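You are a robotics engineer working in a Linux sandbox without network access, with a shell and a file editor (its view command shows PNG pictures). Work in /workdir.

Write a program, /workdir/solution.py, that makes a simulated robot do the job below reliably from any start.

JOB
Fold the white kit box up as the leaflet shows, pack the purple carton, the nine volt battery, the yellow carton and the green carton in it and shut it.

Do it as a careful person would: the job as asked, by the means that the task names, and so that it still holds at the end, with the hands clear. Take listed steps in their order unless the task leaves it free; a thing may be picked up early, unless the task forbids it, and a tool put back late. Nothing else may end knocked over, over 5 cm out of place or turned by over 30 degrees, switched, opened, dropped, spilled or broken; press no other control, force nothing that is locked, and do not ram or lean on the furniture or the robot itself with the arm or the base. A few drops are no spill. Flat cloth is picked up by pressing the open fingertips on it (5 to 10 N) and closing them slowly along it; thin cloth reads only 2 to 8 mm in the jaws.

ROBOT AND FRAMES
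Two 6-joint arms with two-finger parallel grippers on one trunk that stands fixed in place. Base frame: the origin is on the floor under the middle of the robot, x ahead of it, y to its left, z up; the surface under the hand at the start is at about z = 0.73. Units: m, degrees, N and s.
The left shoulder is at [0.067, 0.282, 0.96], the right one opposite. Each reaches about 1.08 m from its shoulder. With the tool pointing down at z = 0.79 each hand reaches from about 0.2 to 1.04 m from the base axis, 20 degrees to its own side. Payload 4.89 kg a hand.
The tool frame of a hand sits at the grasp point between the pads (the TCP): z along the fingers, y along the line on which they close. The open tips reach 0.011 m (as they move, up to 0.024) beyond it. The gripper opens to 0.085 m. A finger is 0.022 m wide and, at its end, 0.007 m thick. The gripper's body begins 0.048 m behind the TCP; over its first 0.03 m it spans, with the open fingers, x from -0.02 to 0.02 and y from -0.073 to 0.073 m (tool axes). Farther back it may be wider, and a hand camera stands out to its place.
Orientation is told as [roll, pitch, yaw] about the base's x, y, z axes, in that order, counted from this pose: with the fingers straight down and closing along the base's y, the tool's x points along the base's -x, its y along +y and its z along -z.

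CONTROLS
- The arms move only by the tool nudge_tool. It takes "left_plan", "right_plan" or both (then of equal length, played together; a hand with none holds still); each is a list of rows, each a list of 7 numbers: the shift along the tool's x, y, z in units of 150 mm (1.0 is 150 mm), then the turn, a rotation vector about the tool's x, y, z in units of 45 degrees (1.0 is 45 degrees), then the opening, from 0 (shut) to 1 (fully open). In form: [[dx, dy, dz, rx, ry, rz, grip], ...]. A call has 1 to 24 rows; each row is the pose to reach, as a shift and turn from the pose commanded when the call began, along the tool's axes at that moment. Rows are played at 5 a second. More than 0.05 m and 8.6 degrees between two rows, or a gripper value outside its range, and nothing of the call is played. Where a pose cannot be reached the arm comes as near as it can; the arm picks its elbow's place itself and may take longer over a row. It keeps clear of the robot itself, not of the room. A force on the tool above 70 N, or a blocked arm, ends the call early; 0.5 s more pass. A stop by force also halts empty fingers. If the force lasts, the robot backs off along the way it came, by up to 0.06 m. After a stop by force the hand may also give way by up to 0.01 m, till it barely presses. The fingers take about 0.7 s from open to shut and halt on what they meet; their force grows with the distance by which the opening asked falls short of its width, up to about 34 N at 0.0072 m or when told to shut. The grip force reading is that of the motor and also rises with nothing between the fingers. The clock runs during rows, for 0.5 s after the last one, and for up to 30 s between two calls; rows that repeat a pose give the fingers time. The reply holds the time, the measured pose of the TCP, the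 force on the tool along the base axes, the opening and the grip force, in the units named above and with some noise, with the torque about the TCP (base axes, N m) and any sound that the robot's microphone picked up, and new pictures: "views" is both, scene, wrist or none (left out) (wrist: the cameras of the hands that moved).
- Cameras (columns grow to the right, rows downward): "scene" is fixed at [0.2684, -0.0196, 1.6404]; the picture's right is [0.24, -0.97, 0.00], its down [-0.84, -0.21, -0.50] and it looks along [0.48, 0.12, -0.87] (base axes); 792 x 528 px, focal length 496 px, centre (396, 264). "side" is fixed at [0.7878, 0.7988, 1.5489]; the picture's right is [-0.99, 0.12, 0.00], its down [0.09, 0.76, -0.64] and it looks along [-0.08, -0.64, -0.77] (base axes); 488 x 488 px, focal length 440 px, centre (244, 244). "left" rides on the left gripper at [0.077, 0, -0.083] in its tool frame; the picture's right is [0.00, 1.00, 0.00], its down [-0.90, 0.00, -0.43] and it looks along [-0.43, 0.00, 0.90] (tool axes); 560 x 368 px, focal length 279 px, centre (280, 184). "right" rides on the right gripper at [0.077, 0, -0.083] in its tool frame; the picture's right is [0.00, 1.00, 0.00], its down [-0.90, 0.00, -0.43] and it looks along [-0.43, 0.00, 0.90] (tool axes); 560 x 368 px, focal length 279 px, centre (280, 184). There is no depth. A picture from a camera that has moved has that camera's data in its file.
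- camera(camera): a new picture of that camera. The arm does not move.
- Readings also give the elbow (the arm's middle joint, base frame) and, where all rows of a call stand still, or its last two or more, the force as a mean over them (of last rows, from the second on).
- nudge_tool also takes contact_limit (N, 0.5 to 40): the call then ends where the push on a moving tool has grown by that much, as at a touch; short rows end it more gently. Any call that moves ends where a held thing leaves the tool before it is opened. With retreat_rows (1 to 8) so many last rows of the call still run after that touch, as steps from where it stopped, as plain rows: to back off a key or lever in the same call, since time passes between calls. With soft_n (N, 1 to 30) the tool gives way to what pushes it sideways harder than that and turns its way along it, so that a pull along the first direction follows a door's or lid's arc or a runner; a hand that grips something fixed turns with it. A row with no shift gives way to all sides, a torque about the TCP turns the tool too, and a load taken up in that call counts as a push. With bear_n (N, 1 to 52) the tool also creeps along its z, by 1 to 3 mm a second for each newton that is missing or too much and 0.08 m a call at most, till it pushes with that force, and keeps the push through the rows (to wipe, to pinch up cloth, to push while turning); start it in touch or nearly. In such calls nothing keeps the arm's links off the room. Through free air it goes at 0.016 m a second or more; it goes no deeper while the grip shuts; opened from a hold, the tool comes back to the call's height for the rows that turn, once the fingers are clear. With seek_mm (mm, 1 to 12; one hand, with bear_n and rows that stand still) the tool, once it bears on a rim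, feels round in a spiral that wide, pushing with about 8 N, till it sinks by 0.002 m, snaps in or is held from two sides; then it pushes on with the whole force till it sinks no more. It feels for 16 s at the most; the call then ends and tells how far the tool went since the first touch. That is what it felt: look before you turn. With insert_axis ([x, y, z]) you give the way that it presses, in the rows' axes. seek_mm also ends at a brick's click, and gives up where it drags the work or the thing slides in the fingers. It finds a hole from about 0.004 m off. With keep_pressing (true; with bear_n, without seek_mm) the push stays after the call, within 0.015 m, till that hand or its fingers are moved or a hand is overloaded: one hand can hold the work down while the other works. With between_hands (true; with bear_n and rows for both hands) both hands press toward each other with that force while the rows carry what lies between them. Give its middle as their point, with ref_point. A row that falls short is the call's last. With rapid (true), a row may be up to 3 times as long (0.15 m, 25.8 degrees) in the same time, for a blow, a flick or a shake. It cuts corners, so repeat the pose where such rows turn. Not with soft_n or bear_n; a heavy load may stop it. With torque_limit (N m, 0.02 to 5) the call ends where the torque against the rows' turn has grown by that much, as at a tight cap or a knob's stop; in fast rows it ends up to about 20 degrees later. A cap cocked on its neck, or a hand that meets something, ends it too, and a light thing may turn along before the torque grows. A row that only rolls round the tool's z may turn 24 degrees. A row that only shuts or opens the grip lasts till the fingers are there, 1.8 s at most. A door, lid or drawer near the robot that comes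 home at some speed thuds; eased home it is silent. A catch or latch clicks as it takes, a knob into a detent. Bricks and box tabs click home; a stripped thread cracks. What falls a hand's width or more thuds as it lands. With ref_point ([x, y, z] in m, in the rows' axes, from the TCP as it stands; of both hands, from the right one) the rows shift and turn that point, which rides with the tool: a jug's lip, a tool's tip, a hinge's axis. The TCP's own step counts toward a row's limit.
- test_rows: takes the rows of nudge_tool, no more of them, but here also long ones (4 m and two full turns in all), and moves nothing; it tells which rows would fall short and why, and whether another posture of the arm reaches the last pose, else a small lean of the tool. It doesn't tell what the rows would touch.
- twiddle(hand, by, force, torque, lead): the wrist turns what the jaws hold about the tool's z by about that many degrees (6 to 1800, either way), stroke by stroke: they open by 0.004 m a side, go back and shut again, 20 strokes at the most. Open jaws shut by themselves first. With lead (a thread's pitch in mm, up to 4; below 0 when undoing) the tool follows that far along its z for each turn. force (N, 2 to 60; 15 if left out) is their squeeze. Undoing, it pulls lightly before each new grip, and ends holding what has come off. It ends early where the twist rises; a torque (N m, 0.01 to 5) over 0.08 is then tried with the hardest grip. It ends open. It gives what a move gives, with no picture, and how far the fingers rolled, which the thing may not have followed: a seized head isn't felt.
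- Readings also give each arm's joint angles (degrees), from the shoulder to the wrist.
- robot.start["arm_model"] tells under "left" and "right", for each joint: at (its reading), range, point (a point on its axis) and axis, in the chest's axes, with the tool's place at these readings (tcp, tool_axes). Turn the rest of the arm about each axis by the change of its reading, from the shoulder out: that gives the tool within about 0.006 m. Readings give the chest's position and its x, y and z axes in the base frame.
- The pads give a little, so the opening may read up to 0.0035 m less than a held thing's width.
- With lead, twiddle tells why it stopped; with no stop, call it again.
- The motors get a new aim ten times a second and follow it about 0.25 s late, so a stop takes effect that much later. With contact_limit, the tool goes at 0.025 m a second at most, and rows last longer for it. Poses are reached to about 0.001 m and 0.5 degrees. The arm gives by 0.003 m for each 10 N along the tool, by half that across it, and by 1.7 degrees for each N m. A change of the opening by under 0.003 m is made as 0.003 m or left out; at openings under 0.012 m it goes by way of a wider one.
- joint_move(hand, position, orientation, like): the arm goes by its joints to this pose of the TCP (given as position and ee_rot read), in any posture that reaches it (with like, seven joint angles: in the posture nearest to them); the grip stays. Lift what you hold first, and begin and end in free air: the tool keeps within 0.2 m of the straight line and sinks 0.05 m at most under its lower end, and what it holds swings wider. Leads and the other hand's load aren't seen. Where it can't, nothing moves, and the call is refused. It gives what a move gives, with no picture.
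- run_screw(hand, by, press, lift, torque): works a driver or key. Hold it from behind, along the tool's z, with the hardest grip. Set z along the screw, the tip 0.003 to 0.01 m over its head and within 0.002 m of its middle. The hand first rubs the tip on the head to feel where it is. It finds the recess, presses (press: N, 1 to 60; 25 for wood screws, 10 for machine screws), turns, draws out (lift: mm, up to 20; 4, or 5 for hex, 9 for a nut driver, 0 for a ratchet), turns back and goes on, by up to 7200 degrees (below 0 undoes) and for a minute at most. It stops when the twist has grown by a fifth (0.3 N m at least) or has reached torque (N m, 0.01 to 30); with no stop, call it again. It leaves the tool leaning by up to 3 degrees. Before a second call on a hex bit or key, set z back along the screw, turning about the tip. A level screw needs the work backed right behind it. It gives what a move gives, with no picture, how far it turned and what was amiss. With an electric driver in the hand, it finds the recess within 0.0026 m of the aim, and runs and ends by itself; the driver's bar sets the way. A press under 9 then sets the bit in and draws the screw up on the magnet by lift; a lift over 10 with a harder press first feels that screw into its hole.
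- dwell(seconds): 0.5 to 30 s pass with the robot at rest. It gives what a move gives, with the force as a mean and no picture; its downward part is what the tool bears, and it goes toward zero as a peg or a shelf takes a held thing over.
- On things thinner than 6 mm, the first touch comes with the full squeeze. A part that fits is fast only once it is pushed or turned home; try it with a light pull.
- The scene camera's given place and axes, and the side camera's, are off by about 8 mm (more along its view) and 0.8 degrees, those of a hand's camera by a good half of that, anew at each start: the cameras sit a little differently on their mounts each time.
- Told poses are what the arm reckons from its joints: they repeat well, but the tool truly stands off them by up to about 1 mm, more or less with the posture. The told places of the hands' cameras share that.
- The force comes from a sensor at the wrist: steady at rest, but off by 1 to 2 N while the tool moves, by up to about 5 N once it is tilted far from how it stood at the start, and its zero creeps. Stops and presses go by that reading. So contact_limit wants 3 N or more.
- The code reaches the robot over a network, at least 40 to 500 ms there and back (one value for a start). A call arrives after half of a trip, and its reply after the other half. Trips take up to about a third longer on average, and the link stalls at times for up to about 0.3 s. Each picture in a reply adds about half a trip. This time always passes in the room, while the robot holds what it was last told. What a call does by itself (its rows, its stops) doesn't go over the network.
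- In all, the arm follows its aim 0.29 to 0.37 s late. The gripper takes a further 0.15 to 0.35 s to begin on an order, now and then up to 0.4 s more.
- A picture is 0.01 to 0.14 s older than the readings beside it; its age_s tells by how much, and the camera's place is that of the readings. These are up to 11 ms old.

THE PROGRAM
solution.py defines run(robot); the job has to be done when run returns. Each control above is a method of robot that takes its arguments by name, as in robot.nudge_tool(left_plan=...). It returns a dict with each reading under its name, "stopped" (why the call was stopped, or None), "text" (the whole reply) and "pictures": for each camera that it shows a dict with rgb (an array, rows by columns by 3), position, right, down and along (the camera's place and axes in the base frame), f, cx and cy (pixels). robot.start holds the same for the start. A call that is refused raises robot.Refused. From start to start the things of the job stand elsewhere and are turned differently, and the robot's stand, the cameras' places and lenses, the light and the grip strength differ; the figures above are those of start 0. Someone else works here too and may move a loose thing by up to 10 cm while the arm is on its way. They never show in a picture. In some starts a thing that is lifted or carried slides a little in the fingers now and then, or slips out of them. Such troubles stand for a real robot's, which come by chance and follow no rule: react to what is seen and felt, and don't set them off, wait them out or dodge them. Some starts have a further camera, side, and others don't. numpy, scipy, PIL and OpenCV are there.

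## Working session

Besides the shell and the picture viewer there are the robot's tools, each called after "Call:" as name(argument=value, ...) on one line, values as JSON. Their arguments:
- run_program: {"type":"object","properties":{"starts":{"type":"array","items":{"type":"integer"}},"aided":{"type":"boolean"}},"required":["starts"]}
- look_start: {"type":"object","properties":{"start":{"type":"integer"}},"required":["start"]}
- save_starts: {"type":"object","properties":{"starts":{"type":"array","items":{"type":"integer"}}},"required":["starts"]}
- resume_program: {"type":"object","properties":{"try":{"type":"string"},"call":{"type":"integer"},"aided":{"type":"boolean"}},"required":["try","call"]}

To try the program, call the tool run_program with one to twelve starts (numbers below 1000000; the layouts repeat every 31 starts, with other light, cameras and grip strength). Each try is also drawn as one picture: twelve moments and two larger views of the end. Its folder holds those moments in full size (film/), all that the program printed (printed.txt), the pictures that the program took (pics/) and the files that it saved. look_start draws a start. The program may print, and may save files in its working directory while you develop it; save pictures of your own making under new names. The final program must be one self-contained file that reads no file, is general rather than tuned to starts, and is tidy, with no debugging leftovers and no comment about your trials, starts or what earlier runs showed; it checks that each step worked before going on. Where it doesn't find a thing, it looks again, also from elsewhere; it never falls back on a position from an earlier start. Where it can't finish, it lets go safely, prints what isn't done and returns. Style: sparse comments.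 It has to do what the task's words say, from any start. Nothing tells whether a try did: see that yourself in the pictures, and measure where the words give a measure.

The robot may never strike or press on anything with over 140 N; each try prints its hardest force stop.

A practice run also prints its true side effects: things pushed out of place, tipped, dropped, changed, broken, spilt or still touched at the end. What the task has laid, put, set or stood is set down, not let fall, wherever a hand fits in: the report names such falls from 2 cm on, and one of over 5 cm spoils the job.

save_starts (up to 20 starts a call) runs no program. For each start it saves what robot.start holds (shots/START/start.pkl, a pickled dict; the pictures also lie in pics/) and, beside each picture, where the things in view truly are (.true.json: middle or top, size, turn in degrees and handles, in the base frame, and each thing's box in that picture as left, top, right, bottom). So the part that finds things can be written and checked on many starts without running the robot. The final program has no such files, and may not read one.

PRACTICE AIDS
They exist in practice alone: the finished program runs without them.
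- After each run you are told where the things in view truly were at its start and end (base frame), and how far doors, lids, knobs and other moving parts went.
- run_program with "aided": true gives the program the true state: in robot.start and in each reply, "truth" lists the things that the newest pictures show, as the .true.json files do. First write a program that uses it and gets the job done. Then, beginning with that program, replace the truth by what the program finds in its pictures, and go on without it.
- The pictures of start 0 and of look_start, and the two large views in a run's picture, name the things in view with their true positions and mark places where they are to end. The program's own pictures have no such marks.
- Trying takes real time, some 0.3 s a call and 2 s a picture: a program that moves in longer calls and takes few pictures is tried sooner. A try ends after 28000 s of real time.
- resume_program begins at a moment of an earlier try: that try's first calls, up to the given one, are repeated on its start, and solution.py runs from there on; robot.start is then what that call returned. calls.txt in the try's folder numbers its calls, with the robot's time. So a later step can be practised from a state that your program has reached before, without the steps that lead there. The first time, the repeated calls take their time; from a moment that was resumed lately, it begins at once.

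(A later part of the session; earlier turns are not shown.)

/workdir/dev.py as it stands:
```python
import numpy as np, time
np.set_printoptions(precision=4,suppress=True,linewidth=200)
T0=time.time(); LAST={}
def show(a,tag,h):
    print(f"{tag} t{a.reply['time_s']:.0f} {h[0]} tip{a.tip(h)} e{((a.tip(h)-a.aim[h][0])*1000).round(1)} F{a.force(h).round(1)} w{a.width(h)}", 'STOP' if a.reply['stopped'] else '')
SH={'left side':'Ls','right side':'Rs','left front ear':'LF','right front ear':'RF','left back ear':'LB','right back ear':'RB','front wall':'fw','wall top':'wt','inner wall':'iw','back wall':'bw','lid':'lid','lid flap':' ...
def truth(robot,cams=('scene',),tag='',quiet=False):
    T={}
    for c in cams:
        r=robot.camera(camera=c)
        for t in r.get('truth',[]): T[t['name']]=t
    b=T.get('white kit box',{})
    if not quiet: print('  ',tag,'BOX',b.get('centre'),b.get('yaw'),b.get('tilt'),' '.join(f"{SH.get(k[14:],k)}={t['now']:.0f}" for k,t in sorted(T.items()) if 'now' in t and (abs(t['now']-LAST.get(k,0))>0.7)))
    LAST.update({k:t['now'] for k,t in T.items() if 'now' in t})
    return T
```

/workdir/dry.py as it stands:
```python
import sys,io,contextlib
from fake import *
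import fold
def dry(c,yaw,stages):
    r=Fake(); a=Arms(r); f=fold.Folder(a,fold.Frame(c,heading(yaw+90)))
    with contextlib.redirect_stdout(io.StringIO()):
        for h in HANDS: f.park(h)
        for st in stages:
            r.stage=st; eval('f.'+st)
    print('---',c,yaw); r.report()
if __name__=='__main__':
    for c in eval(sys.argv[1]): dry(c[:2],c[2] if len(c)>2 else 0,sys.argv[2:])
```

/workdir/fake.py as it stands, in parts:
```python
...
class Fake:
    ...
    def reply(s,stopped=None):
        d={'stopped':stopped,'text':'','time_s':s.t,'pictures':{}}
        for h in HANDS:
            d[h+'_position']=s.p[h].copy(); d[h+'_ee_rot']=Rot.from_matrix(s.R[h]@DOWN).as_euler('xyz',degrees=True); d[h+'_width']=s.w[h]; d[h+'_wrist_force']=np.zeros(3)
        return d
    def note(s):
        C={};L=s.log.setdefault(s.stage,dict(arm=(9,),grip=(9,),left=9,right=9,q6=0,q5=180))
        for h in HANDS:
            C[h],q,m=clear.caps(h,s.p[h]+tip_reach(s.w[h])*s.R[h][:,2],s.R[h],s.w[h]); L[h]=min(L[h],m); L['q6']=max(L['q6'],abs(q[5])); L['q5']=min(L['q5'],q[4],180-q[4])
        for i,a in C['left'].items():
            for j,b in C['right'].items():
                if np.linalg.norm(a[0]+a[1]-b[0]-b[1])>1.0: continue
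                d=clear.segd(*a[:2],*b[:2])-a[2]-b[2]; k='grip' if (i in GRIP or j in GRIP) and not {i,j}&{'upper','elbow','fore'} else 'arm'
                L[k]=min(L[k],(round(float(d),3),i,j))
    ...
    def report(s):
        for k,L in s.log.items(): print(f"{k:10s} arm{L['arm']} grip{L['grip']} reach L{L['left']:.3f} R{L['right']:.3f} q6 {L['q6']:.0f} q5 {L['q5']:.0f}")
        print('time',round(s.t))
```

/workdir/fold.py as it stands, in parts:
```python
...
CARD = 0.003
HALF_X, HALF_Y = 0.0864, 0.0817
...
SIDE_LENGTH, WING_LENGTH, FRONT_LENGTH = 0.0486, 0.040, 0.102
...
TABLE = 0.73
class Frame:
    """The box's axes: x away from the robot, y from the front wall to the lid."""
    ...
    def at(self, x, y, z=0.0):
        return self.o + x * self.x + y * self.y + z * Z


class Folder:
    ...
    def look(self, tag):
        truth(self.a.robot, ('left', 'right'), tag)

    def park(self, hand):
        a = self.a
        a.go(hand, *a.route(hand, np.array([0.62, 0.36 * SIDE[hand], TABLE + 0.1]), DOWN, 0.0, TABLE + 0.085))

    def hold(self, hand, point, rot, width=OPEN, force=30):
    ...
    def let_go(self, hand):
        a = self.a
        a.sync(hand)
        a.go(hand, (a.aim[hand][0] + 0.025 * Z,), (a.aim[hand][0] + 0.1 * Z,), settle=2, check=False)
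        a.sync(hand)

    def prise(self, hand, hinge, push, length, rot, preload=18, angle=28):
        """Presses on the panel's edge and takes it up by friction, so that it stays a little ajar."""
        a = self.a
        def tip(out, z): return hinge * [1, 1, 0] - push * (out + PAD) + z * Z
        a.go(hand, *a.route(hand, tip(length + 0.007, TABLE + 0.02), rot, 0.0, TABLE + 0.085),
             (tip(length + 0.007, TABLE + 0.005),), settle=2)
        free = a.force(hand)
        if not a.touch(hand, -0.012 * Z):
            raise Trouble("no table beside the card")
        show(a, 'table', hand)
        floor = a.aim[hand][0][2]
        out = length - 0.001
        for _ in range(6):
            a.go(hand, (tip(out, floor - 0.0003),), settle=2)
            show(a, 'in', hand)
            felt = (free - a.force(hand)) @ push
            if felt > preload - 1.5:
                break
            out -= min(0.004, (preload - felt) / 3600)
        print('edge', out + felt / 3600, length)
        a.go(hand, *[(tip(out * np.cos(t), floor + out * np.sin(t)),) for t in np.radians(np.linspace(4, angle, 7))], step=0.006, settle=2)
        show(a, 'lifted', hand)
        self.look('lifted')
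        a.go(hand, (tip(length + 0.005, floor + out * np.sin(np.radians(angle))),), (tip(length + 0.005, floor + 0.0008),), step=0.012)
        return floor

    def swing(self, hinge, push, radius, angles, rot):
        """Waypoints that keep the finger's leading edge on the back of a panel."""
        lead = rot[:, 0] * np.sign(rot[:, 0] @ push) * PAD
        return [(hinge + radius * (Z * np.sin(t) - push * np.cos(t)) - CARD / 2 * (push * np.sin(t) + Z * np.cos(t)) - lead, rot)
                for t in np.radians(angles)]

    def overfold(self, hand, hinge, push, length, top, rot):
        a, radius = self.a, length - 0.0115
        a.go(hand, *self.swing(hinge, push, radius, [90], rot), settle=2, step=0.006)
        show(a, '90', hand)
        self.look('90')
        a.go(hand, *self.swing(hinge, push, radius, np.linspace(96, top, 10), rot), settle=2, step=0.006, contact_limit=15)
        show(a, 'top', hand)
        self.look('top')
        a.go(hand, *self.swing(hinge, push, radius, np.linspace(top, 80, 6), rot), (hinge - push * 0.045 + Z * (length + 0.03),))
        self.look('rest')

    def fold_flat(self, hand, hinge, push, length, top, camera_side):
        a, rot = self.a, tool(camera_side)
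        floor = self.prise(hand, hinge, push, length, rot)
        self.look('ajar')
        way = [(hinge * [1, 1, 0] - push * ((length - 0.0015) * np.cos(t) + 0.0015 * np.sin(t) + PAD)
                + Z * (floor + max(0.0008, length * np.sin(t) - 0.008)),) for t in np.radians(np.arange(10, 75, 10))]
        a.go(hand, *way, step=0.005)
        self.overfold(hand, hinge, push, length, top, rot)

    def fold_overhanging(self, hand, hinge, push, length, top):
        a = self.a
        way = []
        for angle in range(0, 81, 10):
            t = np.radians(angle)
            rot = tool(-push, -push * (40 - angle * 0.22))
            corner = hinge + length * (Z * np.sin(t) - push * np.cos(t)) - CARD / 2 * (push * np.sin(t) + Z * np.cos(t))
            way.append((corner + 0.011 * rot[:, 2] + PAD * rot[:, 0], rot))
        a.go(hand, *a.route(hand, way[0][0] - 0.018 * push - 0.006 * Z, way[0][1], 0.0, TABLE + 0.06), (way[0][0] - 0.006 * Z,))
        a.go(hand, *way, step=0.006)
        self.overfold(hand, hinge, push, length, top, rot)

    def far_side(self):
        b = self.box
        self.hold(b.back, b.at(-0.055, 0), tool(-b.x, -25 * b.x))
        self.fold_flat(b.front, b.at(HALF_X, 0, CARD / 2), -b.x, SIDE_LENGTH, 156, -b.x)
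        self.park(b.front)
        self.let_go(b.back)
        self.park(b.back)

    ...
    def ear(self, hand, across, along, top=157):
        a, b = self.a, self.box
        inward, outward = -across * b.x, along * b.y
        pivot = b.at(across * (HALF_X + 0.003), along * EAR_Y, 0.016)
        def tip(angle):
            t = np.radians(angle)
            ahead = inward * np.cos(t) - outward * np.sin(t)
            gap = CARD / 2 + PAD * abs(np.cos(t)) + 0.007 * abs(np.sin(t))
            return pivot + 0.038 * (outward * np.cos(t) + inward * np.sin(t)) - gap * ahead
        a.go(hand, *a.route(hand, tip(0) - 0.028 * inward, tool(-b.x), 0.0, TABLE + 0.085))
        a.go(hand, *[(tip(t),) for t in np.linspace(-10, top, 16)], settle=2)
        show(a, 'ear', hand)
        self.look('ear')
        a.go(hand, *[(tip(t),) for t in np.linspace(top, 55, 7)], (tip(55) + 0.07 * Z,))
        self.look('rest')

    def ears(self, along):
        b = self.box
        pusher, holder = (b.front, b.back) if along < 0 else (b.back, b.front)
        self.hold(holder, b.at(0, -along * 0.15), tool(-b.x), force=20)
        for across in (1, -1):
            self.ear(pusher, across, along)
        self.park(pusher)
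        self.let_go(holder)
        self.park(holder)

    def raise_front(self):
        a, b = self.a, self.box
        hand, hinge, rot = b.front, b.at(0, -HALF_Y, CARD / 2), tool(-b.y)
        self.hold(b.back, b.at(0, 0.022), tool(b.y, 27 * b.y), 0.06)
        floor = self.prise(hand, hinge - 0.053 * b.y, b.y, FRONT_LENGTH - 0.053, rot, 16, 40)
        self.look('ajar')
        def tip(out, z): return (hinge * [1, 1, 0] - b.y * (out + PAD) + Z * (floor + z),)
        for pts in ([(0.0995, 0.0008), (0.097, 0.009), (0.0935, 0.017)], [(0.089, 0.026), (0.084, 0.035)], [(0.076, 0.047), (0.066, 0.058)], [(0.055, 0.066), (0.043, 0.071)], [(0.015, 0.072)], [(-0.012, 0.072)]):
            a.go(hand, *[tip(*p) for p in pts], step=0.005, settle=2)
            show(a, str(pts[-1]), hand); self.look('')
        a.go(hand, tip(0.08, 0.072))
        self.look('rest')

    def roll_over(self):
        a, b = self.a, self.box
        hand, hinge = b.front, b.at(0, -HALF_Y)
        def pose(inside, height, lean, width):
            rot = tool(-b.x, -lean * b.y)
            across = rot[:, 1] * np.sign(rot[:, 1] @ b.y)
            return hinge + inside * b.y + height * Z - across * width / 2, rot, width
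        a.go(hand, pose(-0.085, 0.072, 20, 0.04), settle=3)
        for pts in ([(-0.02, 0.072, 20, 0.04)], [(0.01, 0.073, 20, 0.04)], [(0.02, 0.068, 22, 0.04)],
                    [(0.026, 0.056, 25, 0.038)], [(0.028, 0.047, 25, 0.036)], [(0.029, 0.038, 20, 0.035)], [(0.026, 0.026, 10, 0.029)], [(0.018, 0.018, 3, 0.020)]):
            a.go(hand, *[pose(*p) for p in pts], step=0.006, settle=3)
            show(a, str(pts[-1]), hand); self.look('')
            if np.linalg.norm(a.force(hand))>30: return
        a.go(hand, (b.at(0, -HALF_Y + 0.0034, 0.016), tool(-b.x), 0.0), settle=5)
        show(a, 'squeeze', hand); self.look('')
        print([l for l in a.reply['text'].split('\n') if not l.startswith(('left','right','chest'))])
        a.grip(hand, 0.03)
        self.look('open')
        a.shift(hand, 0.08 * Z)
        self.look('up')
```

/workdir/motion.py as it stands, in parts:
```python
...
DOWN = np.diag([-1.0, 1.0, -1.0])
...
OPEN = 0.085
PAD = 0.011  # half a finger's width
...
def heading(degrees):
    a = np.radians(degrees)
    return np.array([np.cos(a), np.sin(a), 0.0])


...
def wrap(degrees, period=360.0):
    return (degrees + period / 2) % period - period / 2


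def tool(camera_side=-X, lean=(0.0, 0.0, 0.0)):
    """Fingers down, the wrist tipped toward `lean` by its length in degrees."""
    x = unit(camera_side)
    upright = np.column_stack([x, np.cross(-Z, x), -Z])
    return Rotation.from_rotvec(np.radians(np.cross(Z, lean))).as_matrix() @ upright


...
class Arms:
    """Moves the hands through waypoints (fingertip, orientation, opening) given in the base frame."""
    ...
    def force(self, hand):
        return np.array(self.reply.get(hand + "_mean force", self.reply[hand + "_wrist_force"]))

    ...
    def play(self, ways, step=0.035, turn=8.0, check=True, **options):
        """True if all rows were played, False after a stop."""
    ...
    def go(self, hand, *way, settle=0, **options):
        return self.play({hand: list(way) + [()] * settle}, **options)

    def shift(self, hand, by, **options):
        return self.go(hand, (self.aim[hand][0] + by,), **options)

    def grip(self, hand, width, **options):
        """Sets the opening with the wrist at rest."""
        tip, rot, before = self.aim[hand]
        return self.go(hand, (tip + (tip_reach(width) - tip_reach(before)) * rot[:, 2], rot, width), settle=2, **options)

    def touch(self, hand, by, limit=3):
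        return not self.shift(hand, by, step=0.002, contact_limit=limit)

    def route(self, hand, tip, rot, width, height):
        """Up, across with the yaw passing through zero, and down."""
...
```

```bash
cd /workdir
python3 - <<'EOF'
s=open('fold.py').read()
s=s.replace("SIDE_LENGTH, 156","SIDE_LENGTH, 173")
s=s.replace("np.linspace(96, top, 10), rot), settle=2, step=0.006, contact_limit=15)","np.linspace(96, top, 12), rot), settle=3, step=0.006)")
s=s.replace("np.linspace(top, 80, 6)","np.linspace(top, 75, 11)")
s=s.replace("""        a.go(hand, *a.route(hand, tip(0) - 0.028 * inward, tool(-b.x), 0.0, TABLE + 0.085))
        a.go(hand, *[(tip(t),) for t in np.linspace(-10, top, 16)], settle=2)""","""        a.go(hand, *a.route(hand, tip(-62), tool(-b.x), 0.0, TABLE + 0.085))
        a.go(hand, *[(tip(t),) for t in np.linspace(-50, top, 18)], settle=2)""")
s=s.replace("pivot = b.at(across * (HALF_X + 0.003)","pivot = b.at(across * HALF_X")
s=s.replace("top=157","top=153")
s=s.replace("self.hold(holder, b.at(0, -along * 0.15), tool(-b.x), force=20)","self.hold(holder, b.at(0, -along * 0.15), tool(-along * b.y), 0.07, 20)")
s=s.replace('''        show(a, '90', hand)
        self.look('90')
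''','''        show(a, '90', hand)
''').replace('''        show(a, 'ear', hand)
        self.look('ear')
''','''        show(a, 'ear', hand)
''').replace('''            show(a, 'in', hand)
''','')
i=s.index("    def roll_over"); j=s.index("        a.go(hand, (b.at(0, -HALF_Y + 0.0034")
s=s[:i]+'''    def roll_over(self):
        a, b = self.a, self.box
        hand, hinge = b.front, b.at(0, -HALF_Y)
        def pose(out, height, lean, width):
            rot = tool(-b.x, -lean * b.y)
            across = rot[:, 1] * np.sign(rot[:, 1] @ b.y)
            return hinge - out * b.y + height * Z + across * width / 2, rot, width
        a.go(hand, pose(0.11, 0.06, 55, 0.04), pose(0.09, 0.028, 55, 0.04), settle=2)
        for pts in ([(0.04, 0.028, 55, 0.04)], [(0.02, 0.033, 55, 0.04)], [(0.001, 0.038, 55, 0.04)], [(0.001, 0.036, 40, 0.04)],
                    [(0.001, 0.032, 25, 0.036)], [(0.001, 0.025, 15, 0.032)], [(0.001, 0.02, 8, 0.026)], [(0.001, 0.017, 3, 0.018)]):
            a.go(hand, *[pose(*p) for p in pts], step=0.006, turn=4, settle=3)
            show(a, str(pts[-1]), hand); self.look('')
            if np.linalg.norm(a.force(hand))>30: return
'''+s[j:]
s=s.replace('''(0.0935, 0.017)], [(0.089, 0.026), (0.084, 0.035)], [(0.076, 0.047), (0.066, 0.058)], [(0.055, 0.066), (0.043, 0.071)], [(0.015, 0.072)], [(-0.012, 0.072)]):''','''(0.0935, 0.017), (0.089, 0.026), (0.084, 0.035), (0.076, 0.047), (0.066, 0.058)], [(0.055, 0.064), (0.043, 0.067), (0.015, 0.067), (0.0, 0.068)]):''')
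open('fold.py','w').write(s)
s=open('fake.py').read()
s=s.replace("q6=0,q5=180)","q6=0,q5=180,low=9)").replace("L['q6']=max","L['low']=min(L['low'],*[min(c[0][2],c[1][2])-c[2]-0.73 for k,c in C[h].items() if k not in('f1','f2') and max(c[0][0],c[1][0])>0.6]); L['q6']=max").replace("q5 {L['q5']:.0f}","q5 {L['q5']:.0f} low {L['low']:.3f}")
open('fake.py','w').write(s)
EOF
cat > solution.py <<'EOF'
import sys; sys.path.insert(0,'/workdir')
from fold import *
def box_from_truth(robot,cams):
    t=truth(robot,cams)['white kit box']
    return Frame(t['centre'],heading(t['yaw']+90))
def run(robot):
    a=Arms(robot); f=Folder(a,None); h='right'
    def where():
        t=truth(robot,('right',),quiet=True)['yellow carton']; return np.array(t['centre']),tool(-heading(wrap(t['yaw'],180)))
    p,R=np.array([0.729,-0.305,0.74]),tool(-heading(39))
    for z in (0.03,0.03):
        a.go(h,*a.route(h,p+z*Z,R,0.06,0.76)); p,R=where()
    a.go(h,(p+0.03*Z,R),(p-0.002*Z,R)); a.grip(h,0.029)
    a.go(h,*a.route(h,np.array([0.82,-0.385,0.739]),R,None,0.78),settle=2)
    a.grip(h,0.055); a.shift(h,0.08*Z); f.park(h)
    c=np.array([0.783,-0.067,0.73])
    a.play({'left':[(c+[-0.03,0.05,0.15],DOWN,OPEN),(c+[-0.03,0.05,0.009],)]})
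    a.touch('left',-0.014*Z,5)
    a.shift('left',-0.064*X,bear_n=8,step=0.005)
    f.let_go('left')
    f.box=box_from_truth(robot,('left',))
    C=('scene',)
    for st in (f.far_side,f.near_side,lambda:f.ears(-1),lambda:f.ears(1),f.raise_front):
        st(); print('done',a.reply['time_s']); f.box=box_from_truth(robot,('scene','left'))
    f.roll_over()
EOF
python3 dry.py "[(0.726,-0.068),(0.75,-0.1)]" "far_side()" "near_side()" "ears(-1)" "ears(1)" "raise_front()" "roll_over()"
```

```text
Traceback (most recent call last):
  File "/workdir/dry.py", line 12, in <module>
    for c in eval(sys.argv[1]): dry(c[:2],c[2] if len(c)>2 else 0,sys.argv[2:])
                                ~~~^^^^^^^^^^^^^^^^^^^^^^^^^^^^^^^^^^^^^^^^^^^^
  File "/workdir/dry.py", line 9, in dry
    r.stage=st; eval('f.'+st)
                ~~~~^^^^^^^^^
  File "<string>", line 1, in <module>
  File "/workdir/fold.py", line 125, in near_side
    self.fold_overhanging(b.back, b.at(-HALF_X, 0, CARD / 2), b.x, SIDE_LENGTH, 173)
    ~~~~~~~~~~~~~~~~~~~~~^^^^^^^^^^^^^^^^^^^^^^^^^^^^^^^^^^^^^^^^^^^^^^^^^^^^^^^^^^^
  File "/workdir/fold.py", line 110, in fold_overhanging
    a.go(hand, *a.route(hand, way[0][0] - 0.018 * push - 0.006 * Z, way[0][1], 0.0, TABLE + 0.06), (way[0][0] - 0.006 * Z,))
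    ~~~~^^^^^^^^^^^^^^^^^^^^^^^^^^^^^^^^^^^^^^^^^^^^^^^^^^^^^^^^^^^^^^^^^^^^^^^^^^^^^^^^^^^^^^^^^^^^^^^^^^^^^^^^^^^^^^^^^^^^
  File "/workdir/motion.py", line 134, in go
    return self.play({hand: list(way) + [()] * settle}, **options)
           ~~~~~~~~~^^^^^^^^^^^^^^^^^^^^^^^^^^^^^^^^^^^^^^^^^^^^^^
  File "/workdir/motion.py", line 115, in play
    self.reply = self.robot.nudge_tool(**{h + "_plan": self._plan(h, r) for h, r in part.items()}, **options)
                 ~~~~~~~~~~~~~~~~~~~~~^^^^^^^^^^^^^^^^^^^^^^^^^^^^^^^^^^^^^^^^^^^^^^^^^^^^^^^^^^^^^^^^^^^^^^^
  File "/workdir/fake.py", line 35, in nudge_tool
    s.note(); s.t+=0.2
    ~~~~~~^^
  File "/workdir/fake.py", line 19, in note
    C[h],q,m=clear.caps(h,s.p[h]+tip_reach(s.w[h])*s.R[h][:,2],s.R[h],s.w[h]); L[h]=min(L[h],m); L['low']=min(L['low'],*[min(c[0][2],c[1][2])-c[2]-0.73 for k,c in C[h].items() if k not in('f1','f2') and max(c[0][0],c[1][0])>0.6]); L['q6']=max(L['q6'],abs(q[5])); L['q5']=min(L['q5'],q[4],180-q[4])
                                                                                                          ~~~^^^^^^^^^^^^^^^^^^^^^^^^^^^^^^^^^^^^^^^^^^^^^^^^^^^^^^^^^^^^^^^^^^^^^^^^^^^^^^^^^^^^^^^^^^^^^^^^^^^^^^^^^^^^^^^^^^^^^^^^
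TypeError: 'numpy.float64' object is not iterable
```

```bash
cd /workdir; sed -i "s/L\['low'\]=min(L\['low'\],\*\[/L['low']=min(L['low'],9,*[/" fake.py; python3 dry.py "[(0.726,-0.068),(0.75,-0.1)]" "far_side()" "near_side()" "ears(-1)" "ears(1)" "raise_front()" "roll_over()"
```

```text
--- (0.726, -0.068) 0
           arm(9,) grip(9,) reach L0.333 R0.327 q6 8 q5 90 low 0.165
far_side() arm(0.037, 'w2', 'w2') grip(0.002, 'blk', 'cam') reach L0.217 R0.026 q6 31 q5 77 low 0.051
near_side() arm(0.064, 'w3', 'elbow') grip(0.018, 'blk', 'cam') reach L0.221 R0.049 q6 35 q5 64 low 0.053
ears(-1)   arm(0.123, 'w2', 'w3') grip(0.092, 'blk', 'link') reach L0.168 R0.081 q6 73 q5 90 low 0.058
ears(1)    arm(0.122, 'w2', 'w2') grip(0.092, 'link', 'blk') reach L0.028 R0.219 q6 84 q5 90 low 0.058
raise_front() arm(0.108, 'w3', 'w3') grip(0.074, 'blk', 'blk') reach L0.172 R0.206 q6 89 q5 64 low 0.050
roll_over() arm(0.08, 'w3', 'w3') grip(0.03, 'blk', 'link') reach L0.176 R0.195 q6 81 q5 35 low 0.030
time 216
--- (0.75, -0.1) 0
           arm(9,) grip(9,) reach L0.333 R0.327 q6 8 q5 90 low 0.165
far_side() arm(0.035, 'w2', 'w2') grip(0.002, 'blk', 'cam') reach L0.177 R0.015 q6 32 q5 76 low 0.051
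near_side() arm(0.053, 'w3', 'elbow') grip(0.018, 'blk', 'cam') reach L0.181 R0.039 q6 35 q5 64 low 0.053
ears(-1)   arm(0.123, 'w2', 'w3') grip(0.092, 'blk', 'link') reach L0.133 R0.068 q6 72 q5 90 low 0.058
ears(1)    arm(0.12, 'w2', 'w2') grip(0.092, 'link', 'blk') reach L-0.008 R0.205 q6 87 q5 90 low 0.058
raise_front() arm(0.108, 'w3', 'w3') grip(0.074, 'blk', 'blk') reach L0.135 R0.194 q6 91 q5 65 low 0.050
roll_over() arm(0.08, 'w3', 'w3') grip(0.03, 'blk', 'link') reach L0.139 R0.172 q6 84 q5 36 low 0.030
time 217
```

```bash
cd /workdir; python3 - <<'EOF'
s=open('fold.py').read()
i=s.index("    def swing("); j=s.index("    def fold_flat")
s=s[:i]+'''    def overfold(self, hand, hinge, push, length, top, camera_side, leans):
        a = self.a
        def pose(angle):
            t, rot = np.radians(angle), tool(camera_side, -push * np.interp(angle, [90, 150], leans))
            back = hinge + (length - 0.0115) * (Z * np.sin(t) - push * np.cos(t)) - CARD / 2 * (push * np.sin(t) + Z * np.cos(t))
            return back - rot[:, 0] * np.sign(rot[:, 0] @ push) * PAD, rot
        a.go(hand, pose(90), settle=2, step=0.006)
        show(a, '90', hand)
        a.go(hand, *map(pose, np.linspace(96, top, 12)), settle=3, step=0.006)
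        show(a, 'top', hand)
        self.look('top')
        a.go(hand, *map(pose, np.linspace(top, 75, 11)), (hinge - push * 0.04 + Z * (length + 0.03),))
        self.look('rest')

'''+s[j:]
s=s.replace('''        a.go(hand, *way, step=0.005)
        self.overfold(hand, hinge, push, length, top, rot)''','''        a.go(hand, *way, step=0.005)
        self.overfold(hand, hinge, push, length, top, camera_side, (0, 10))''')
s=s.replace('''        a.go(hand, *way, step=0.006)
        self.overfold(hand, hinge, push, length, top, rot)''','''        a.go(hand, *way, step=0.006)
        self.overfold(hand, hinge, push, length, top, -push, (22, 20))''')
open('fold.py','w').write(s)
EOF
python3 dry.py "[(0.75,-0.1)]" "far_side()" "near_side()"
```

```text
--- (0.75, -0.1) 0
           arm(9,) grip(9,) reach L0.333 R0.327 q6 8 q5 90 low 0.165
far_side() arm(0.081, 'w2', 'w2') grip(0.027, 'blk', 'cam') reach L0.177 R0.015 q6 32 q5 76 low 0.051
near_side() arm(0.057, 'w3', 'elbow') grip(0.013, 'blk', 'cam') reach L0.175 R0.039 q6 35 q5 64 low 0.053
time 83
```

Call:
run_program(starts=[14], aided=true)

```text
start 14: the program ran to its end; ended at 253 s after 158 calls; force stops 0; side effects: kit box is still touched; kit box inner is still touched; picture: runs/023_start14/film.png
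truly, at the start (base frame, m): white kit box middle [0.783, -0.067, 0.731], turned 0.0 degrees; purple carton middle [0.755, 0.301, 0.738], turned 124.0 degrees; white kit box inside top [0.783, -0.065, 0.733], turned 0.0 degrees; nine volt battery middle [0.935, 0.329, 0.739], turned -139.0 degrees; yellow carton middle [0.729, -0.305, 0.74], turned 39.0 degrees; green carton middle [0.946, -0.368, 0.739], turned 58.0 degrees; white kit box left lid wing middle [0.683, 0.143, 0.731], turned to 0.0 degrees (shut 90.0, open 0.0); white kit box lid flap middle [0.784, 0.235, 0.731], turned to 0.0 degrees (shut 90.0, open 0.0); white kit box lid middle [0.783, 0.139, 0.731], turned to 0.0 degrees (shut 90.0, open 0.0); white kit box left back ear middle [0.673, 0.039, 0.731], turned to 0.0 degrees (shut 90.0, open 0.0); white kit box inner wall middle [0.783, -0.227, 0.731], turned to 0.0 degrees (shut 90.0, open 0.0); white kit box wall top middle [0.783, -0.2, 0.731], turned to -0.0 degrees (shut 90.0, open 0.0); white kit box back wall middle [0.783, 0.039, 0.731], turned to -0.0 degrees (shut 90.0, open 0.0); white kit box left front ear middle [0.672, -0.174, 0.731], turned to -0.0 degrees (shut 90.0, open 0.0); white kit box front wall middle [0.783, -0.173, 0.731], turned to -0.0 degrees (shut 90.0, open 0.0); white kit box right lid wing middle [0.884, 0.142, 0.731], turned to 0.0 degrees (shut 90.0, open 0.0)
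truly, at the end (base frame, m): white kit box middle [0.729, -0.067, 0.731], turned -1.0 degrees; purple carton middle [0.755, 0.301, 0.738], turned 124.0 degrees; white kit box inside top [0.729, -0.065, 0.733], turned -1.0 degrees; nine volt battery middle [0.935, 0.329, 0.739], turned -139.0 degrees; yellow carton middle [0.82, -0.385, 0.74], turned 38.0 degrees; green carton middle [0.946, -0.368, 0.739], turned 58.0 degrees; white kit box inner wall middle [0.728, -0.158, 0.807], turned to 11.5 degrees (shut 90.0, open 0.0); white kit box wall top middle [0.728, -0.163, 0.781], turned to 18.7 degrees (shut 90.0, open 0.0); white kit box front wall middle [0.728, -0.156, 0.755], turned to 72.0 degrees (shut 90.0, open 0.0); white kit box back wall middle [0.73, 0.039, 0.731], turned to 0.0 degrees (shut 90.0, open 0.0); white kit box right back ear middle [0.796, 0.015, 0.761], turned to 79.9 degrees (shut 90.0, open 0.0); white kit box left back ear middle [0.664, 0.018, 0.76], turned to 77.8 degrees (shut 90.0, open 0.0); white kit box right front ear middle [0.792, -0.149, 0.762], turned to 84.2 degrees (shut 90.0, open 0.0); white kit box left front ear middle [0.665, -0.147, 0.761], turned to 84.7 degrees (shut 90.0, open 0.0); white kit box right side middle [0.821, -0.068, 0.755], turned to 76.2 degrees (shut 90.0, open 0.0); white kit box left side middle [0.638, -0.066, 0.755], turned to 77.9 degrees (shut 90.0, open 0.0)
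truly, parts that move: white kit box left lid wing turns from 90 (shut) to 0 (open) degrees: 0 at the start, 0 to 0 on the way, 0 at the end; white kit box lid flap turns from 90 (shut) to 0 (open) degrees: 0 at the start, 0 to 0 on the way, 0 at the end; white kit box lid turns from 90 (shut) to 0 (open) degrees: 0 at the start, 0 to 0.1 on the way, -0 at the end; white kit box left back ear turns from 90 (shut) to 0 (open) degrees: 0 at the start, -68.8 to 148.6 on the way, 77.8 at the end; white kit box inner wall turns from 90 (shut) to 0 (open) degrees: 0 at the start, 0 to 26.4 on the way, 11.5 at the end; white kit box wall top turns from 90 (shut) to 0 (open) degrees: -0 at the start, -12.6 to 72.6 on the way, 18.7 at the end; white kit box back wall turns from 90 (shut) to 0 (open) degrees: -0 at the start, -0.1 to -0 on the way, 0 at the end; white kit box left front ear turns from 90 (shut) to 0 (open) degrees: -0 at the start, -68.9 to 151.9 on the way, 84.7 at the end
0.727, -0.068, 0.732] 0.0 0 LB=78
done 180.6
    BOX [0.727, -0.068, 0.732] 0.0 0 
hold t188 l tip[ 0.7292 -0.0463  0.737 ] e[ 0.9 -0.4 -1.5] F[-0.7  0.6 18.4] w0.0632 
table t194 r tip[ 0.7264 -0.2712  0.7303] e[0. 0. 0.] F[1. 0. 2.] w0.0 STOP
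edge 0.0453138888888889 0.048999999999999995
lifted t203 r tip[ 0.7282 -0.2509  0.7598] e[ 1.2 -5.7  3.1] F[  0.8 -16.1   6.2] w0.0 
   lifted BOX [0.728, -0.067, 0.731] 0.0 0 iw=22 wt=15
   ajar BOX [0.728, -0.067, 0.731] 0.0 0 iw=6 wt=1
(0.066, 0.058) t210 r tip[ 0.7274 -0.2279  0.7889] e[ 0.4 -1.2  0.6] F[ 0.2 -4.3  0.9] w0.0 
    BOX [0.728, -0.067, 0.731] 0.0 0 fw=17 iw=24 wt=27
(0.0, 0.068) t215 r tip[ 0.7276 -0.1609  0.7996] e[ 0.6 -0.2  1.3] F[ 0.6 -2.5  1.2] w0.0 
    BOX [0.728, -0.067, 0.731] 0.0 0 fw=42 wt=73
   rest BOX [0.729, -0.067, 0.731] 0.0 0 fw=18 iw=11 wt=37
done 217.2
    BOX [0.729, -0.067, 0.731] 0.0 0 
(0.04, 0.028, 55, 0.04) t225 r tip[ 0.7298 -0.1781  0.7747] e[ 0.8 -0.9  0.3] F[ 0.7 -8.3  5.1] w0.0408 
    BOX [0.729, -0.067, 0.731] 0.0 0 fw=32 wt=38
(0.02, 0.033, 55, 0.04) t228 r tip[ 0.7303 -0.1595  0.7804] e[ 1.3 -2.3  1. ] F[  0.8 -10.3   6. ] w0.0422 
    BOX [0.729, -0.067, 0.731] 0.0 0 fw=54 iw=7 RF=79 Rs=77 wt=22
(0.001, 0.038, 55, 0.04) t230 r tip[ 0.7304 -0.14    0.7867] e[ 1.4 -1.7  2.3] F[ 2.4 -7.5  8.7] w0.0415 
    BOX [0.729, -0.067, 0.731] -1.0 0 fw=86 iw=3 LF=88 Ls=78 RF=88 Rs=76 wt=-13
(0.001, 0.036, 40, 0.04) t233 r tip[ 0.7307 -0.1344  0.7821] e[1.7 0.  3.2] F[ 1.9 -5.2  8.1] w0.0425 
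    BOX [0.729, -0.067, 0.731] -1.0 0 fw=88 iw=7 RF=89 wt=-2
(0.001, 0.032, 25, 0.036) t235 r tip[ 0.7308 -0.1336  0.7758] e[ 1.8 -0.2  6.2] F[-1.  -5.4 14.7] w0.0415 
    BOX [0.729, -0.067, 0.731] -1.0 0 iw=12 wt=10
(0.001, 0.025, 15, 0.032) t238 r tip[ 0.7314 -0.135   0.7702] e[ 2.4 -0.8 11. ] F[-0.5 -6.1 22.2] w0.0411 
    BOX [0.729, -0.067, 0.731] -1.0 0 fw=88 iw=16 wt=18
(0.001, 0.02, 8, 0.026) t240 r tip[ 0.731  -0.1369  0.7597] e[ 2.  -0.   7.8] F[-0.  -5.6 16.4] w0.0439 
    BOX [0.729, -0.067, 0.731] -1.0 0 fw=81 iw=21 LF=87 RF=87 wt=38
(0.001, 0.017, 3, 0.018) t242 r tip[ 0.7314 -0.1403  0.7556] e[2.4 0.4 8.1] F[ 0.1 -2.5 15.3] w0.0452 
    BOX [0.729, -0.067, 0.731] -1.0 0 fw=79 iw=24 RF=86 wt=45
squeeze t244 r tip[ 0.7311 -0.1449  0.7536] e[2.1 0.4 7.6] F[ 0.4 -2.8 14.4] w0.0452 
    BOX [0.729, -0.067, 0.731] -1.0 0 fw=74 iw=26 LF=85 RF=85 wt=51
['time_s: 243.8']
   open BOX [0.729, -0.067, 0.731] -1.0 0 wt=50
   up BOX [0.729, -0.067, 0.731] -1.0 0 fw=72 iw=12 RF=84 wt=19
```

```bash
cd /workdir; head -52 runs/023_start14/printed.txt | cut -c1-120 | grep -v "^hold\|^table\|^lifted\|^90\|^edge"
```

```text
    BOX [0.727, -0.068, 0.732] 0.0 0 
   lifted BOX [0.726, -0.069, 0.731] 0.0 0 Rs=27
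   ajar BOX [0.726, -0.069, 0.731] 0.0 0 Rs=9
top t59 r tip[ 0.7903 -0.0681  0.7477] e[ 2.7 -0.1 12.1] F[ 5.2 -0.8 23.8] w0.0 
   top BOX [0.726, -0.069, 0.731] 0.0 0 RB=-60 RF=-60 Rs=156
   rest BOX [0.726, -0.069, 0.731] 0.0 0 RB=-34 RF=-33 Rs=82
done 71.3
    BOX [0.726, -0.069, 0.732] 0.0 0 
top t92 l tip[ 0.6647 -0.0703  0.7439] e[-1.2 -1.3 10.1] F[-10.1   3.5  21.8] w0.0 
   top BOX [0.728, -0.068, 0.731] 0.0 0 LB=-69 LF=-69 Ls=158
   rest BOX [0.728, -0.068, 0.731] 0.0 0 LB=-33 LF=-33 Ls=82
done 105.9
    BOX [0.727, -0.068, 0.732] -1.0 0 
ear t122 r tip[ 0.781  -0.1196  0.7465] e[-1.4  0.4  0.5] F[-0.4 -0.9 -0.2] w0.0 
   rest BOX [0.727, -0.068, 0.732] -1.0 0 RF=77
ear t133 r tip[ 0.6692 -0.117   0.7453] e[-0.7  1.  -0.7] F[ 0.7 -0.9 -0.3] w0.0 
   rest BOX [0.727, -0.068, 0.732] 0.0 0 LF=80
done 143.0
    BOX [0.727, -0.068, 0.732] 0.0 0 Ls=79
ear t159 l tip[ 0.7846 -0.0162  0.7456] e[ 1.3  0.8 -0.4] F[-0.5  0.7 -0. ] w0.0 
   rest BOX [0.727, -0.068, 0.732] 0.0 0 RB=80 Rs=78
ear t169 l tip[ 0.672  -0.017   0.7448] e[ 1.3  0.  -1.2] F[ 0.5  0.6 -0.1] w0.0 
   rest BOX [0.727, -0.068, 0.732] 0.0 0 LB=78
done 180.6
    BOX [0.727, -0.068, 0.732] 0.0 0 
   lifted BOX [0.728, -0.067, 0.731] 0.0 0 iw=22 wt=15
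   ajar BOX [0.728, -0.067, 0.731] 0.0 0 iw=6 wt=1
(0.066, 0.058) t210 r tip[ 0.7274 -0.2279  0.7889] e[ 0.4 -1.2  0.6] F[ 0.2 -4.3  0.9] w0.0 
    BOX [0.728, -0.067, 0.731] 0.0 0 fw=17 iw=24 wt=27
(0.0, 0.068) t215 r tip[ 0.7276 -0.1609  0.7996] e[ 0.6 -0.2  1.3] F[ 0.6 -2.5  1.2] w0.0 
    BOX [0.728, -0.067, 0.731] 0.0 0 fw=42 wt=73
   rest BOX [0.729, -0.067, 0.731] 0.0 0 fw=18 iw=11 wt=37
done 217.2
    BOX [0.729, -0.067, 0.731] 0.0 0 
(0.04, 0.028, 55, 0.04) t225 r tip[ 0.7298 -0.1781  0.7747] e[ 0.8 -0.9  0.3] F[ 0.7 -8.3  5.1] w0.0408 
    BOX [0.729, -0.067, 0.731] 0.0 0 fw=32 wt=38
(0.02, 0.033, 55, 0.04) t228 r tip[ 0.7303 -0.1595  0.7804] e[ 1.3 -2.3  1. ] F[  0.8 -10.3   6. ] w0.0422 
    BOX [0.729, -0.067, 0.731] 0.0 0 fw=54 iw=7 RF=79 Rs=77 wt=22
(0.001, 0.038, 55, 0.04) t230 r tip[ 0.7304 -0.14    0.7867] e[ 1.4 -1.7  2.3] F[ 2.4 -7.5  8.7] w0.0415 
```

```bash
cd /workdir; grep " 5[0-9]\.. s" runs/023_start14/calls.txt; cat > solution.py <<'EOF'
import sys; sys.path.insert(0,'/workdir')
from fold import *
def run(robot):
    a=Arms(robot); f=Folder(a,None); hand='right'
    b=Frame([0.726,-0.0685],Y); hinge=b.at(HALF_X,0,CARD/2); push=-X; length=SIDE_LENGTH
    a.aim[hand][0]=a.aim[hand][0]-[0.0016,0,0.0007]
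    def pose(angle):
        t, rot = np.radians(angle), tool(-X, -push * np.interp(angle, [90, 150], (0,10)))
        back = hinge + (length - 0.0115) * (Z * np.sin(t) - push * np.cos(t)) - CARD / 2 * (push * np.sin(t) + Z * np.cos(t))
        return back - rot[:, 0] * np.sign(rot[:, 0] @ push) * PAD, rot
    def up(top): a.go(hand, *map(pose, np.linspace(96, top, 8)), settle=3, step=0.006); truth(robot,('left',),'top'); show(a,'',hand)
    def down(): a.go(hand, *map(pose, np.linspace(150, 70, 11)), settle=2); truth(robot,('left',),'rest')
    up(150); robot.dwell(seconds=10); truth(robot,('left',),'dwelt'); down()
    up(150); down()
    up(150)
    for k in range(3): a.go(hand,pose(135),pose(120),pose(135),pose(150),())
    down()
    up(150); down()
    up(150); robot.dwell(seconds=20); down()
    up(170); down()
    up(170); down()
EOF
```

```text
32 53.1 s nudge_tool
33 54.8 s nudge_tool
34 58.6 s nudge_tool
35 58.6 s camera
36 58.8 s camera
```

Call:
resume_program(try="023_start14", call=33, aided=true)

```text
start 14: the program ran to its end; ended at 142 s after 34 calls; force stops 0; side effects: kit box is still touched; picture: runs/024_start14/film.png
truly, at the start (base frame, m): white kit box middle [0.783, -0.067, 0.731], turned 0.0 degrees; purple carton middle [0.755, 0.301, 0.738], turned 124.0 degrees; white kit box inside top [0.783, -0.065, 0.733], turned 0.0 degrees; nine volt battery middle [0.935, 0.329, 0.739], turned -139.0 degrees; yellow carton middle [0.729, -0.305, 0.74], turned 39.0 degrees; green carton middle [0.946, -0.368, 0.739], turned 58.0 degrees; white kit box left lid wing middle [0.683, 0.143, 0.731], turned to 0.0 degrees (shut 90.0, open 0.0); white kit box lid flap middle [0.784, 0.235, 0.731], turned to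 0.0 degrees (shut 90.0, open 0.0); white kit box lid middle [0.783, 0.139, 0.731], turned to 0.0 degrees (shut 90.0, open 0.0); white kit box left back ear middle [0.673, 0.039, 0.731], turned to 0.0 degrees (shut 90.0, open 0.0); white kit box inner wall middle [0.783, -0.227, 0.731], turned to 0.0 degrees (shut 90.0, open 0.0); white kit box wall top middle [0.783, -0.2, 0.731], turned to -0.0 degrees (shut 90.0, open 0.0); white kit box back wall middle [0.783, 0.039, 0.731], turned to -0.0 degrees (shut 90.0, open 0.0); white kit box left front ear middle [0.672, -0.174, 0.731], turned to -0.0 degrees (shut 90.0, open 0.0); white kit box front wall middle [0.783, -0.173, 0.731], turned to -0.0 degrees (shut 90.0, open 0.0); white kit box right lid wing middle [0.884, 0.142, 0.731], turned to 0.0 degrees (shut 90.0, open 0.0)
truly, at the end (base frame, m): white kit box middle [0.727, -0.069, 0.731], turned 0.0 degrees; purple carton middle [0.755, 0.301, 0.738], turned 124.0 degrees; white kit box inside top [0.727, -0.068, 0.733], turned 0.0 degrees; nine volt battery middle [0.935, 0.329, 0.739], turned -139.0 degrees; yellow carton middle [0.82, -0.385, 0.74], turned 38.0 degrees; green carton middle [0.946, -0.368, 0.739], turned 58.0 degrees; white kit box right side middle [0.812, -0.07, 0.756], turned to 92.2 degrees (shut 90.0, open 0.0); white kit box left side middle [0.616, -0.069, 0.732], turned to 0.0 degrees (shut 90.0, open 0.0); white kit box right back ear middle [0.829, 0.03, 0.756], turned to -36.9 degrees (shut 90.0, open 0.0); white kit box right front ear middle [0.829, -0.171, 0.756], turned to -36.9 degrees (shut 90.0, open 0.0); white kit box left back ear middle [0.617, 0.036, 0.732], turned to 0.0 degrees (shut 90.0, open 0.0); white kit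 box left front ear middle [0.616, -0.176, 0.732], turned to -0.0 degrees (shut 90.0, open 0.0); white kit box front wall middle [0.726, -0.175, 0.732], turned to -0.0 degrees (shut 90.0, open 0.0); white kit box back wall middle [0.727, 0.037, 0.731], turned to 0.0 degrees (shut 90.0, open 0.0); white kit box wall top middle [0.726, -0.202, 0.732], turned to -0.0 degrees (shut 90.0, open 0.0); white kit box inner wall middle [0.726, -0.229, 0.732], turned to -0.0 degrees (shut 90.0, open 0.0)
truly, parts that move: white kit box left lid wing turns from 90 (shut) to 0 (open) degrees: 0 at the start, 0 to 0 on the way, 0 at the end; white kit box lid flap turns from 90 (shut) to 0 (open) degrees: 0 at the start, 0 to 0 on the way, 0 at the end; white kit box lid turns from 90 (shut) to 0 (open) degrees: 0 at the start, 0 to 0 on the way, 0 at the end; white kit box left back ear turns from 90 (shut) to 0 (open) degrees: 0 at the start, 0 to 0 on the way, 0 at the end; white kit box inner wall turns from 90 (shut) to 0 (open) degrees: 0 at the start, 0 to 0 on the way, -0 at the end; white kit box wall top turns from 90 (shut) to 0 (open) degrees: -0 at the start, -0 to -0 on the way, -0 at the end; white kit box back wall turns from 90 (shut) to 0 (open) degrees: -0 at the start, -0 to -0 on the way, 0 at the end; white kit box left front ear turns from 90 (shut) to 0 (open) degrees: -0 at the start, -0 to -0 on the way, -0 at the end
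   top BOX [0.726, -0.069, 0.731] 0.0 0 RB=-13 RF=-13 Rs=141
 t58 r tip[ 0.795  -0.0682  0.7545] e[3.1 0.3 5. ] F[6.4 0.1 8.4] w0.0 
   dwelt BOX [0.726, -0.069, 0.731] 0.0 0 RB=-17 RF=-17 Rs=142
   rest BOX [0.726, -0.069, 0.731] 0.0 0 RB=-5 RF=-5 Rs=84
   top BOX [0.726, -0.069, 0.731] 0.0 0 RB=-18 RF=-18 Rs=143
 t75 r tip[ 0.7946 -0.0682  0.7536] e[2.7 0.3 4.1] F[ 7.2 -0.1  7. ] w0.0 
   rest BOX [0.726, -0.069, 0.731] 0.0 0 RB=-6 RF=-6 Rs=85
   top BOX [0.726, -0.069, 0.731] 0.0 0 RB=-20 RF=-20 Rs=143
 t82 r tip[ 0.7943 -0.0678  0.753 ] e[2.5 0.7 3.5] F[8.3 0.  7.1] w0.0 
   rest BOX [0.726, -0.069, 0.731] 0.0 0 RB=-7 RF=-7 Rs=85
   top BOX [0.726, -0.069, 0.731] 0.0 0 RB=-20 RF=-20 Rs=143
 t95 r tip[ 0.7947 -0.0679  0.7531] e[2.8 0.6 3.6] F[ 7.7 -1.   6.7] w0.0 
   rest BOX [0.726, -0.069, 0.731] 0.0 0 RB=-7 RF=-7 Rs=85
   top BOX [0.726, -0.069, 0.731] 0.0 0 RB=-21 RF=-21 Rs=144
 t102 r tip[ 0.7947 -0.0678  0.753 ] e[2.8 0.7 3.5] F[7.5 0.3 7.1] w0.0 
   rest BOX [0.726, -0.069, 0.731] 0.0 0 RB=-11 RF=-11 Rs=86
   top BOX [0.726, -0.069, 0.731] 0.0 0 RB=-71 RF=-71 Rs=159
 t130 r tip[ 0.7897 -0.0677  0.7443] e[2.8 0.8 6.8] F[ 7.9  0.5 17.3] w0.0 
   rest BOX [0.726, -0.069, 0.731] 0.0 0 RB=-34 RF=-34 Rs=90
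   top BOX [0.727, -0.069, 0.731] 0.0 0 RB=-74 RF=-74 Rs=160
 t139 r tip[ 0.7892 -0.0679  0.7438] e[2.3 0.6 6.2] F[ 5.1  0.2 12. ] w0.0 
   rest BOX [0.727, -0.069, 0.731] 0.0 0 RB=-37 RF=-37 Rs=92
```

```bash
cd /workdir
python3 - <<'EOF'
s=open('fold.py').read()
s=s.replace("SIDE_LENGTH, 173","SIDE_LENGTH, 166")
s=s.replace('''        show(a, 'top', hand)
''','''        show(a, 'top', hand)
        a.robot.dwell(seconds=7)
''')
s=s.replace("a.go(hand, pose(0.11, 0.06, 55, 0.04), pose(0.09, 0.028, 55, 0.04), settle=2)","a.go(hand, pose(0.125, 0.05, 55, 0.04), pose(0.125, 0.02, 55, 0.04), settle=2)")
s=s.replace("for pts in ([(0.04, 0.028, 55, 0.04)],","for pts in ([(0.075, 0.02, 55, 0.04), (0.055, 0.023, 55, 0.04)], [(0.04, 0.027, 55, 0.04)],")
open('fold.py','w').write(s)
EOF
cat > solution.py <<'EOF'
import sys; sys.path.insert(0,'/workdir')
from fold import *
def box_from_truth(robot,cams):
    t=truth(robot,cams)['white kit box']
    return Frame(t['centre'],heading(t['yaw']+90))
def run(robot):
    a=Arms(robot); f=Folder(a,None); h='right'
    f.box=box_from_truth(robot,('left',))
    f.roll_over()
EOF
grep " 21[5-9]\.. s" runs/023_start14/calls.txt
```

```text
120 217.2 s nudge_tool
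121 217.3 s camera
122 217.4 s camera
123 217.6 s camera
124 217.7 s camera
```

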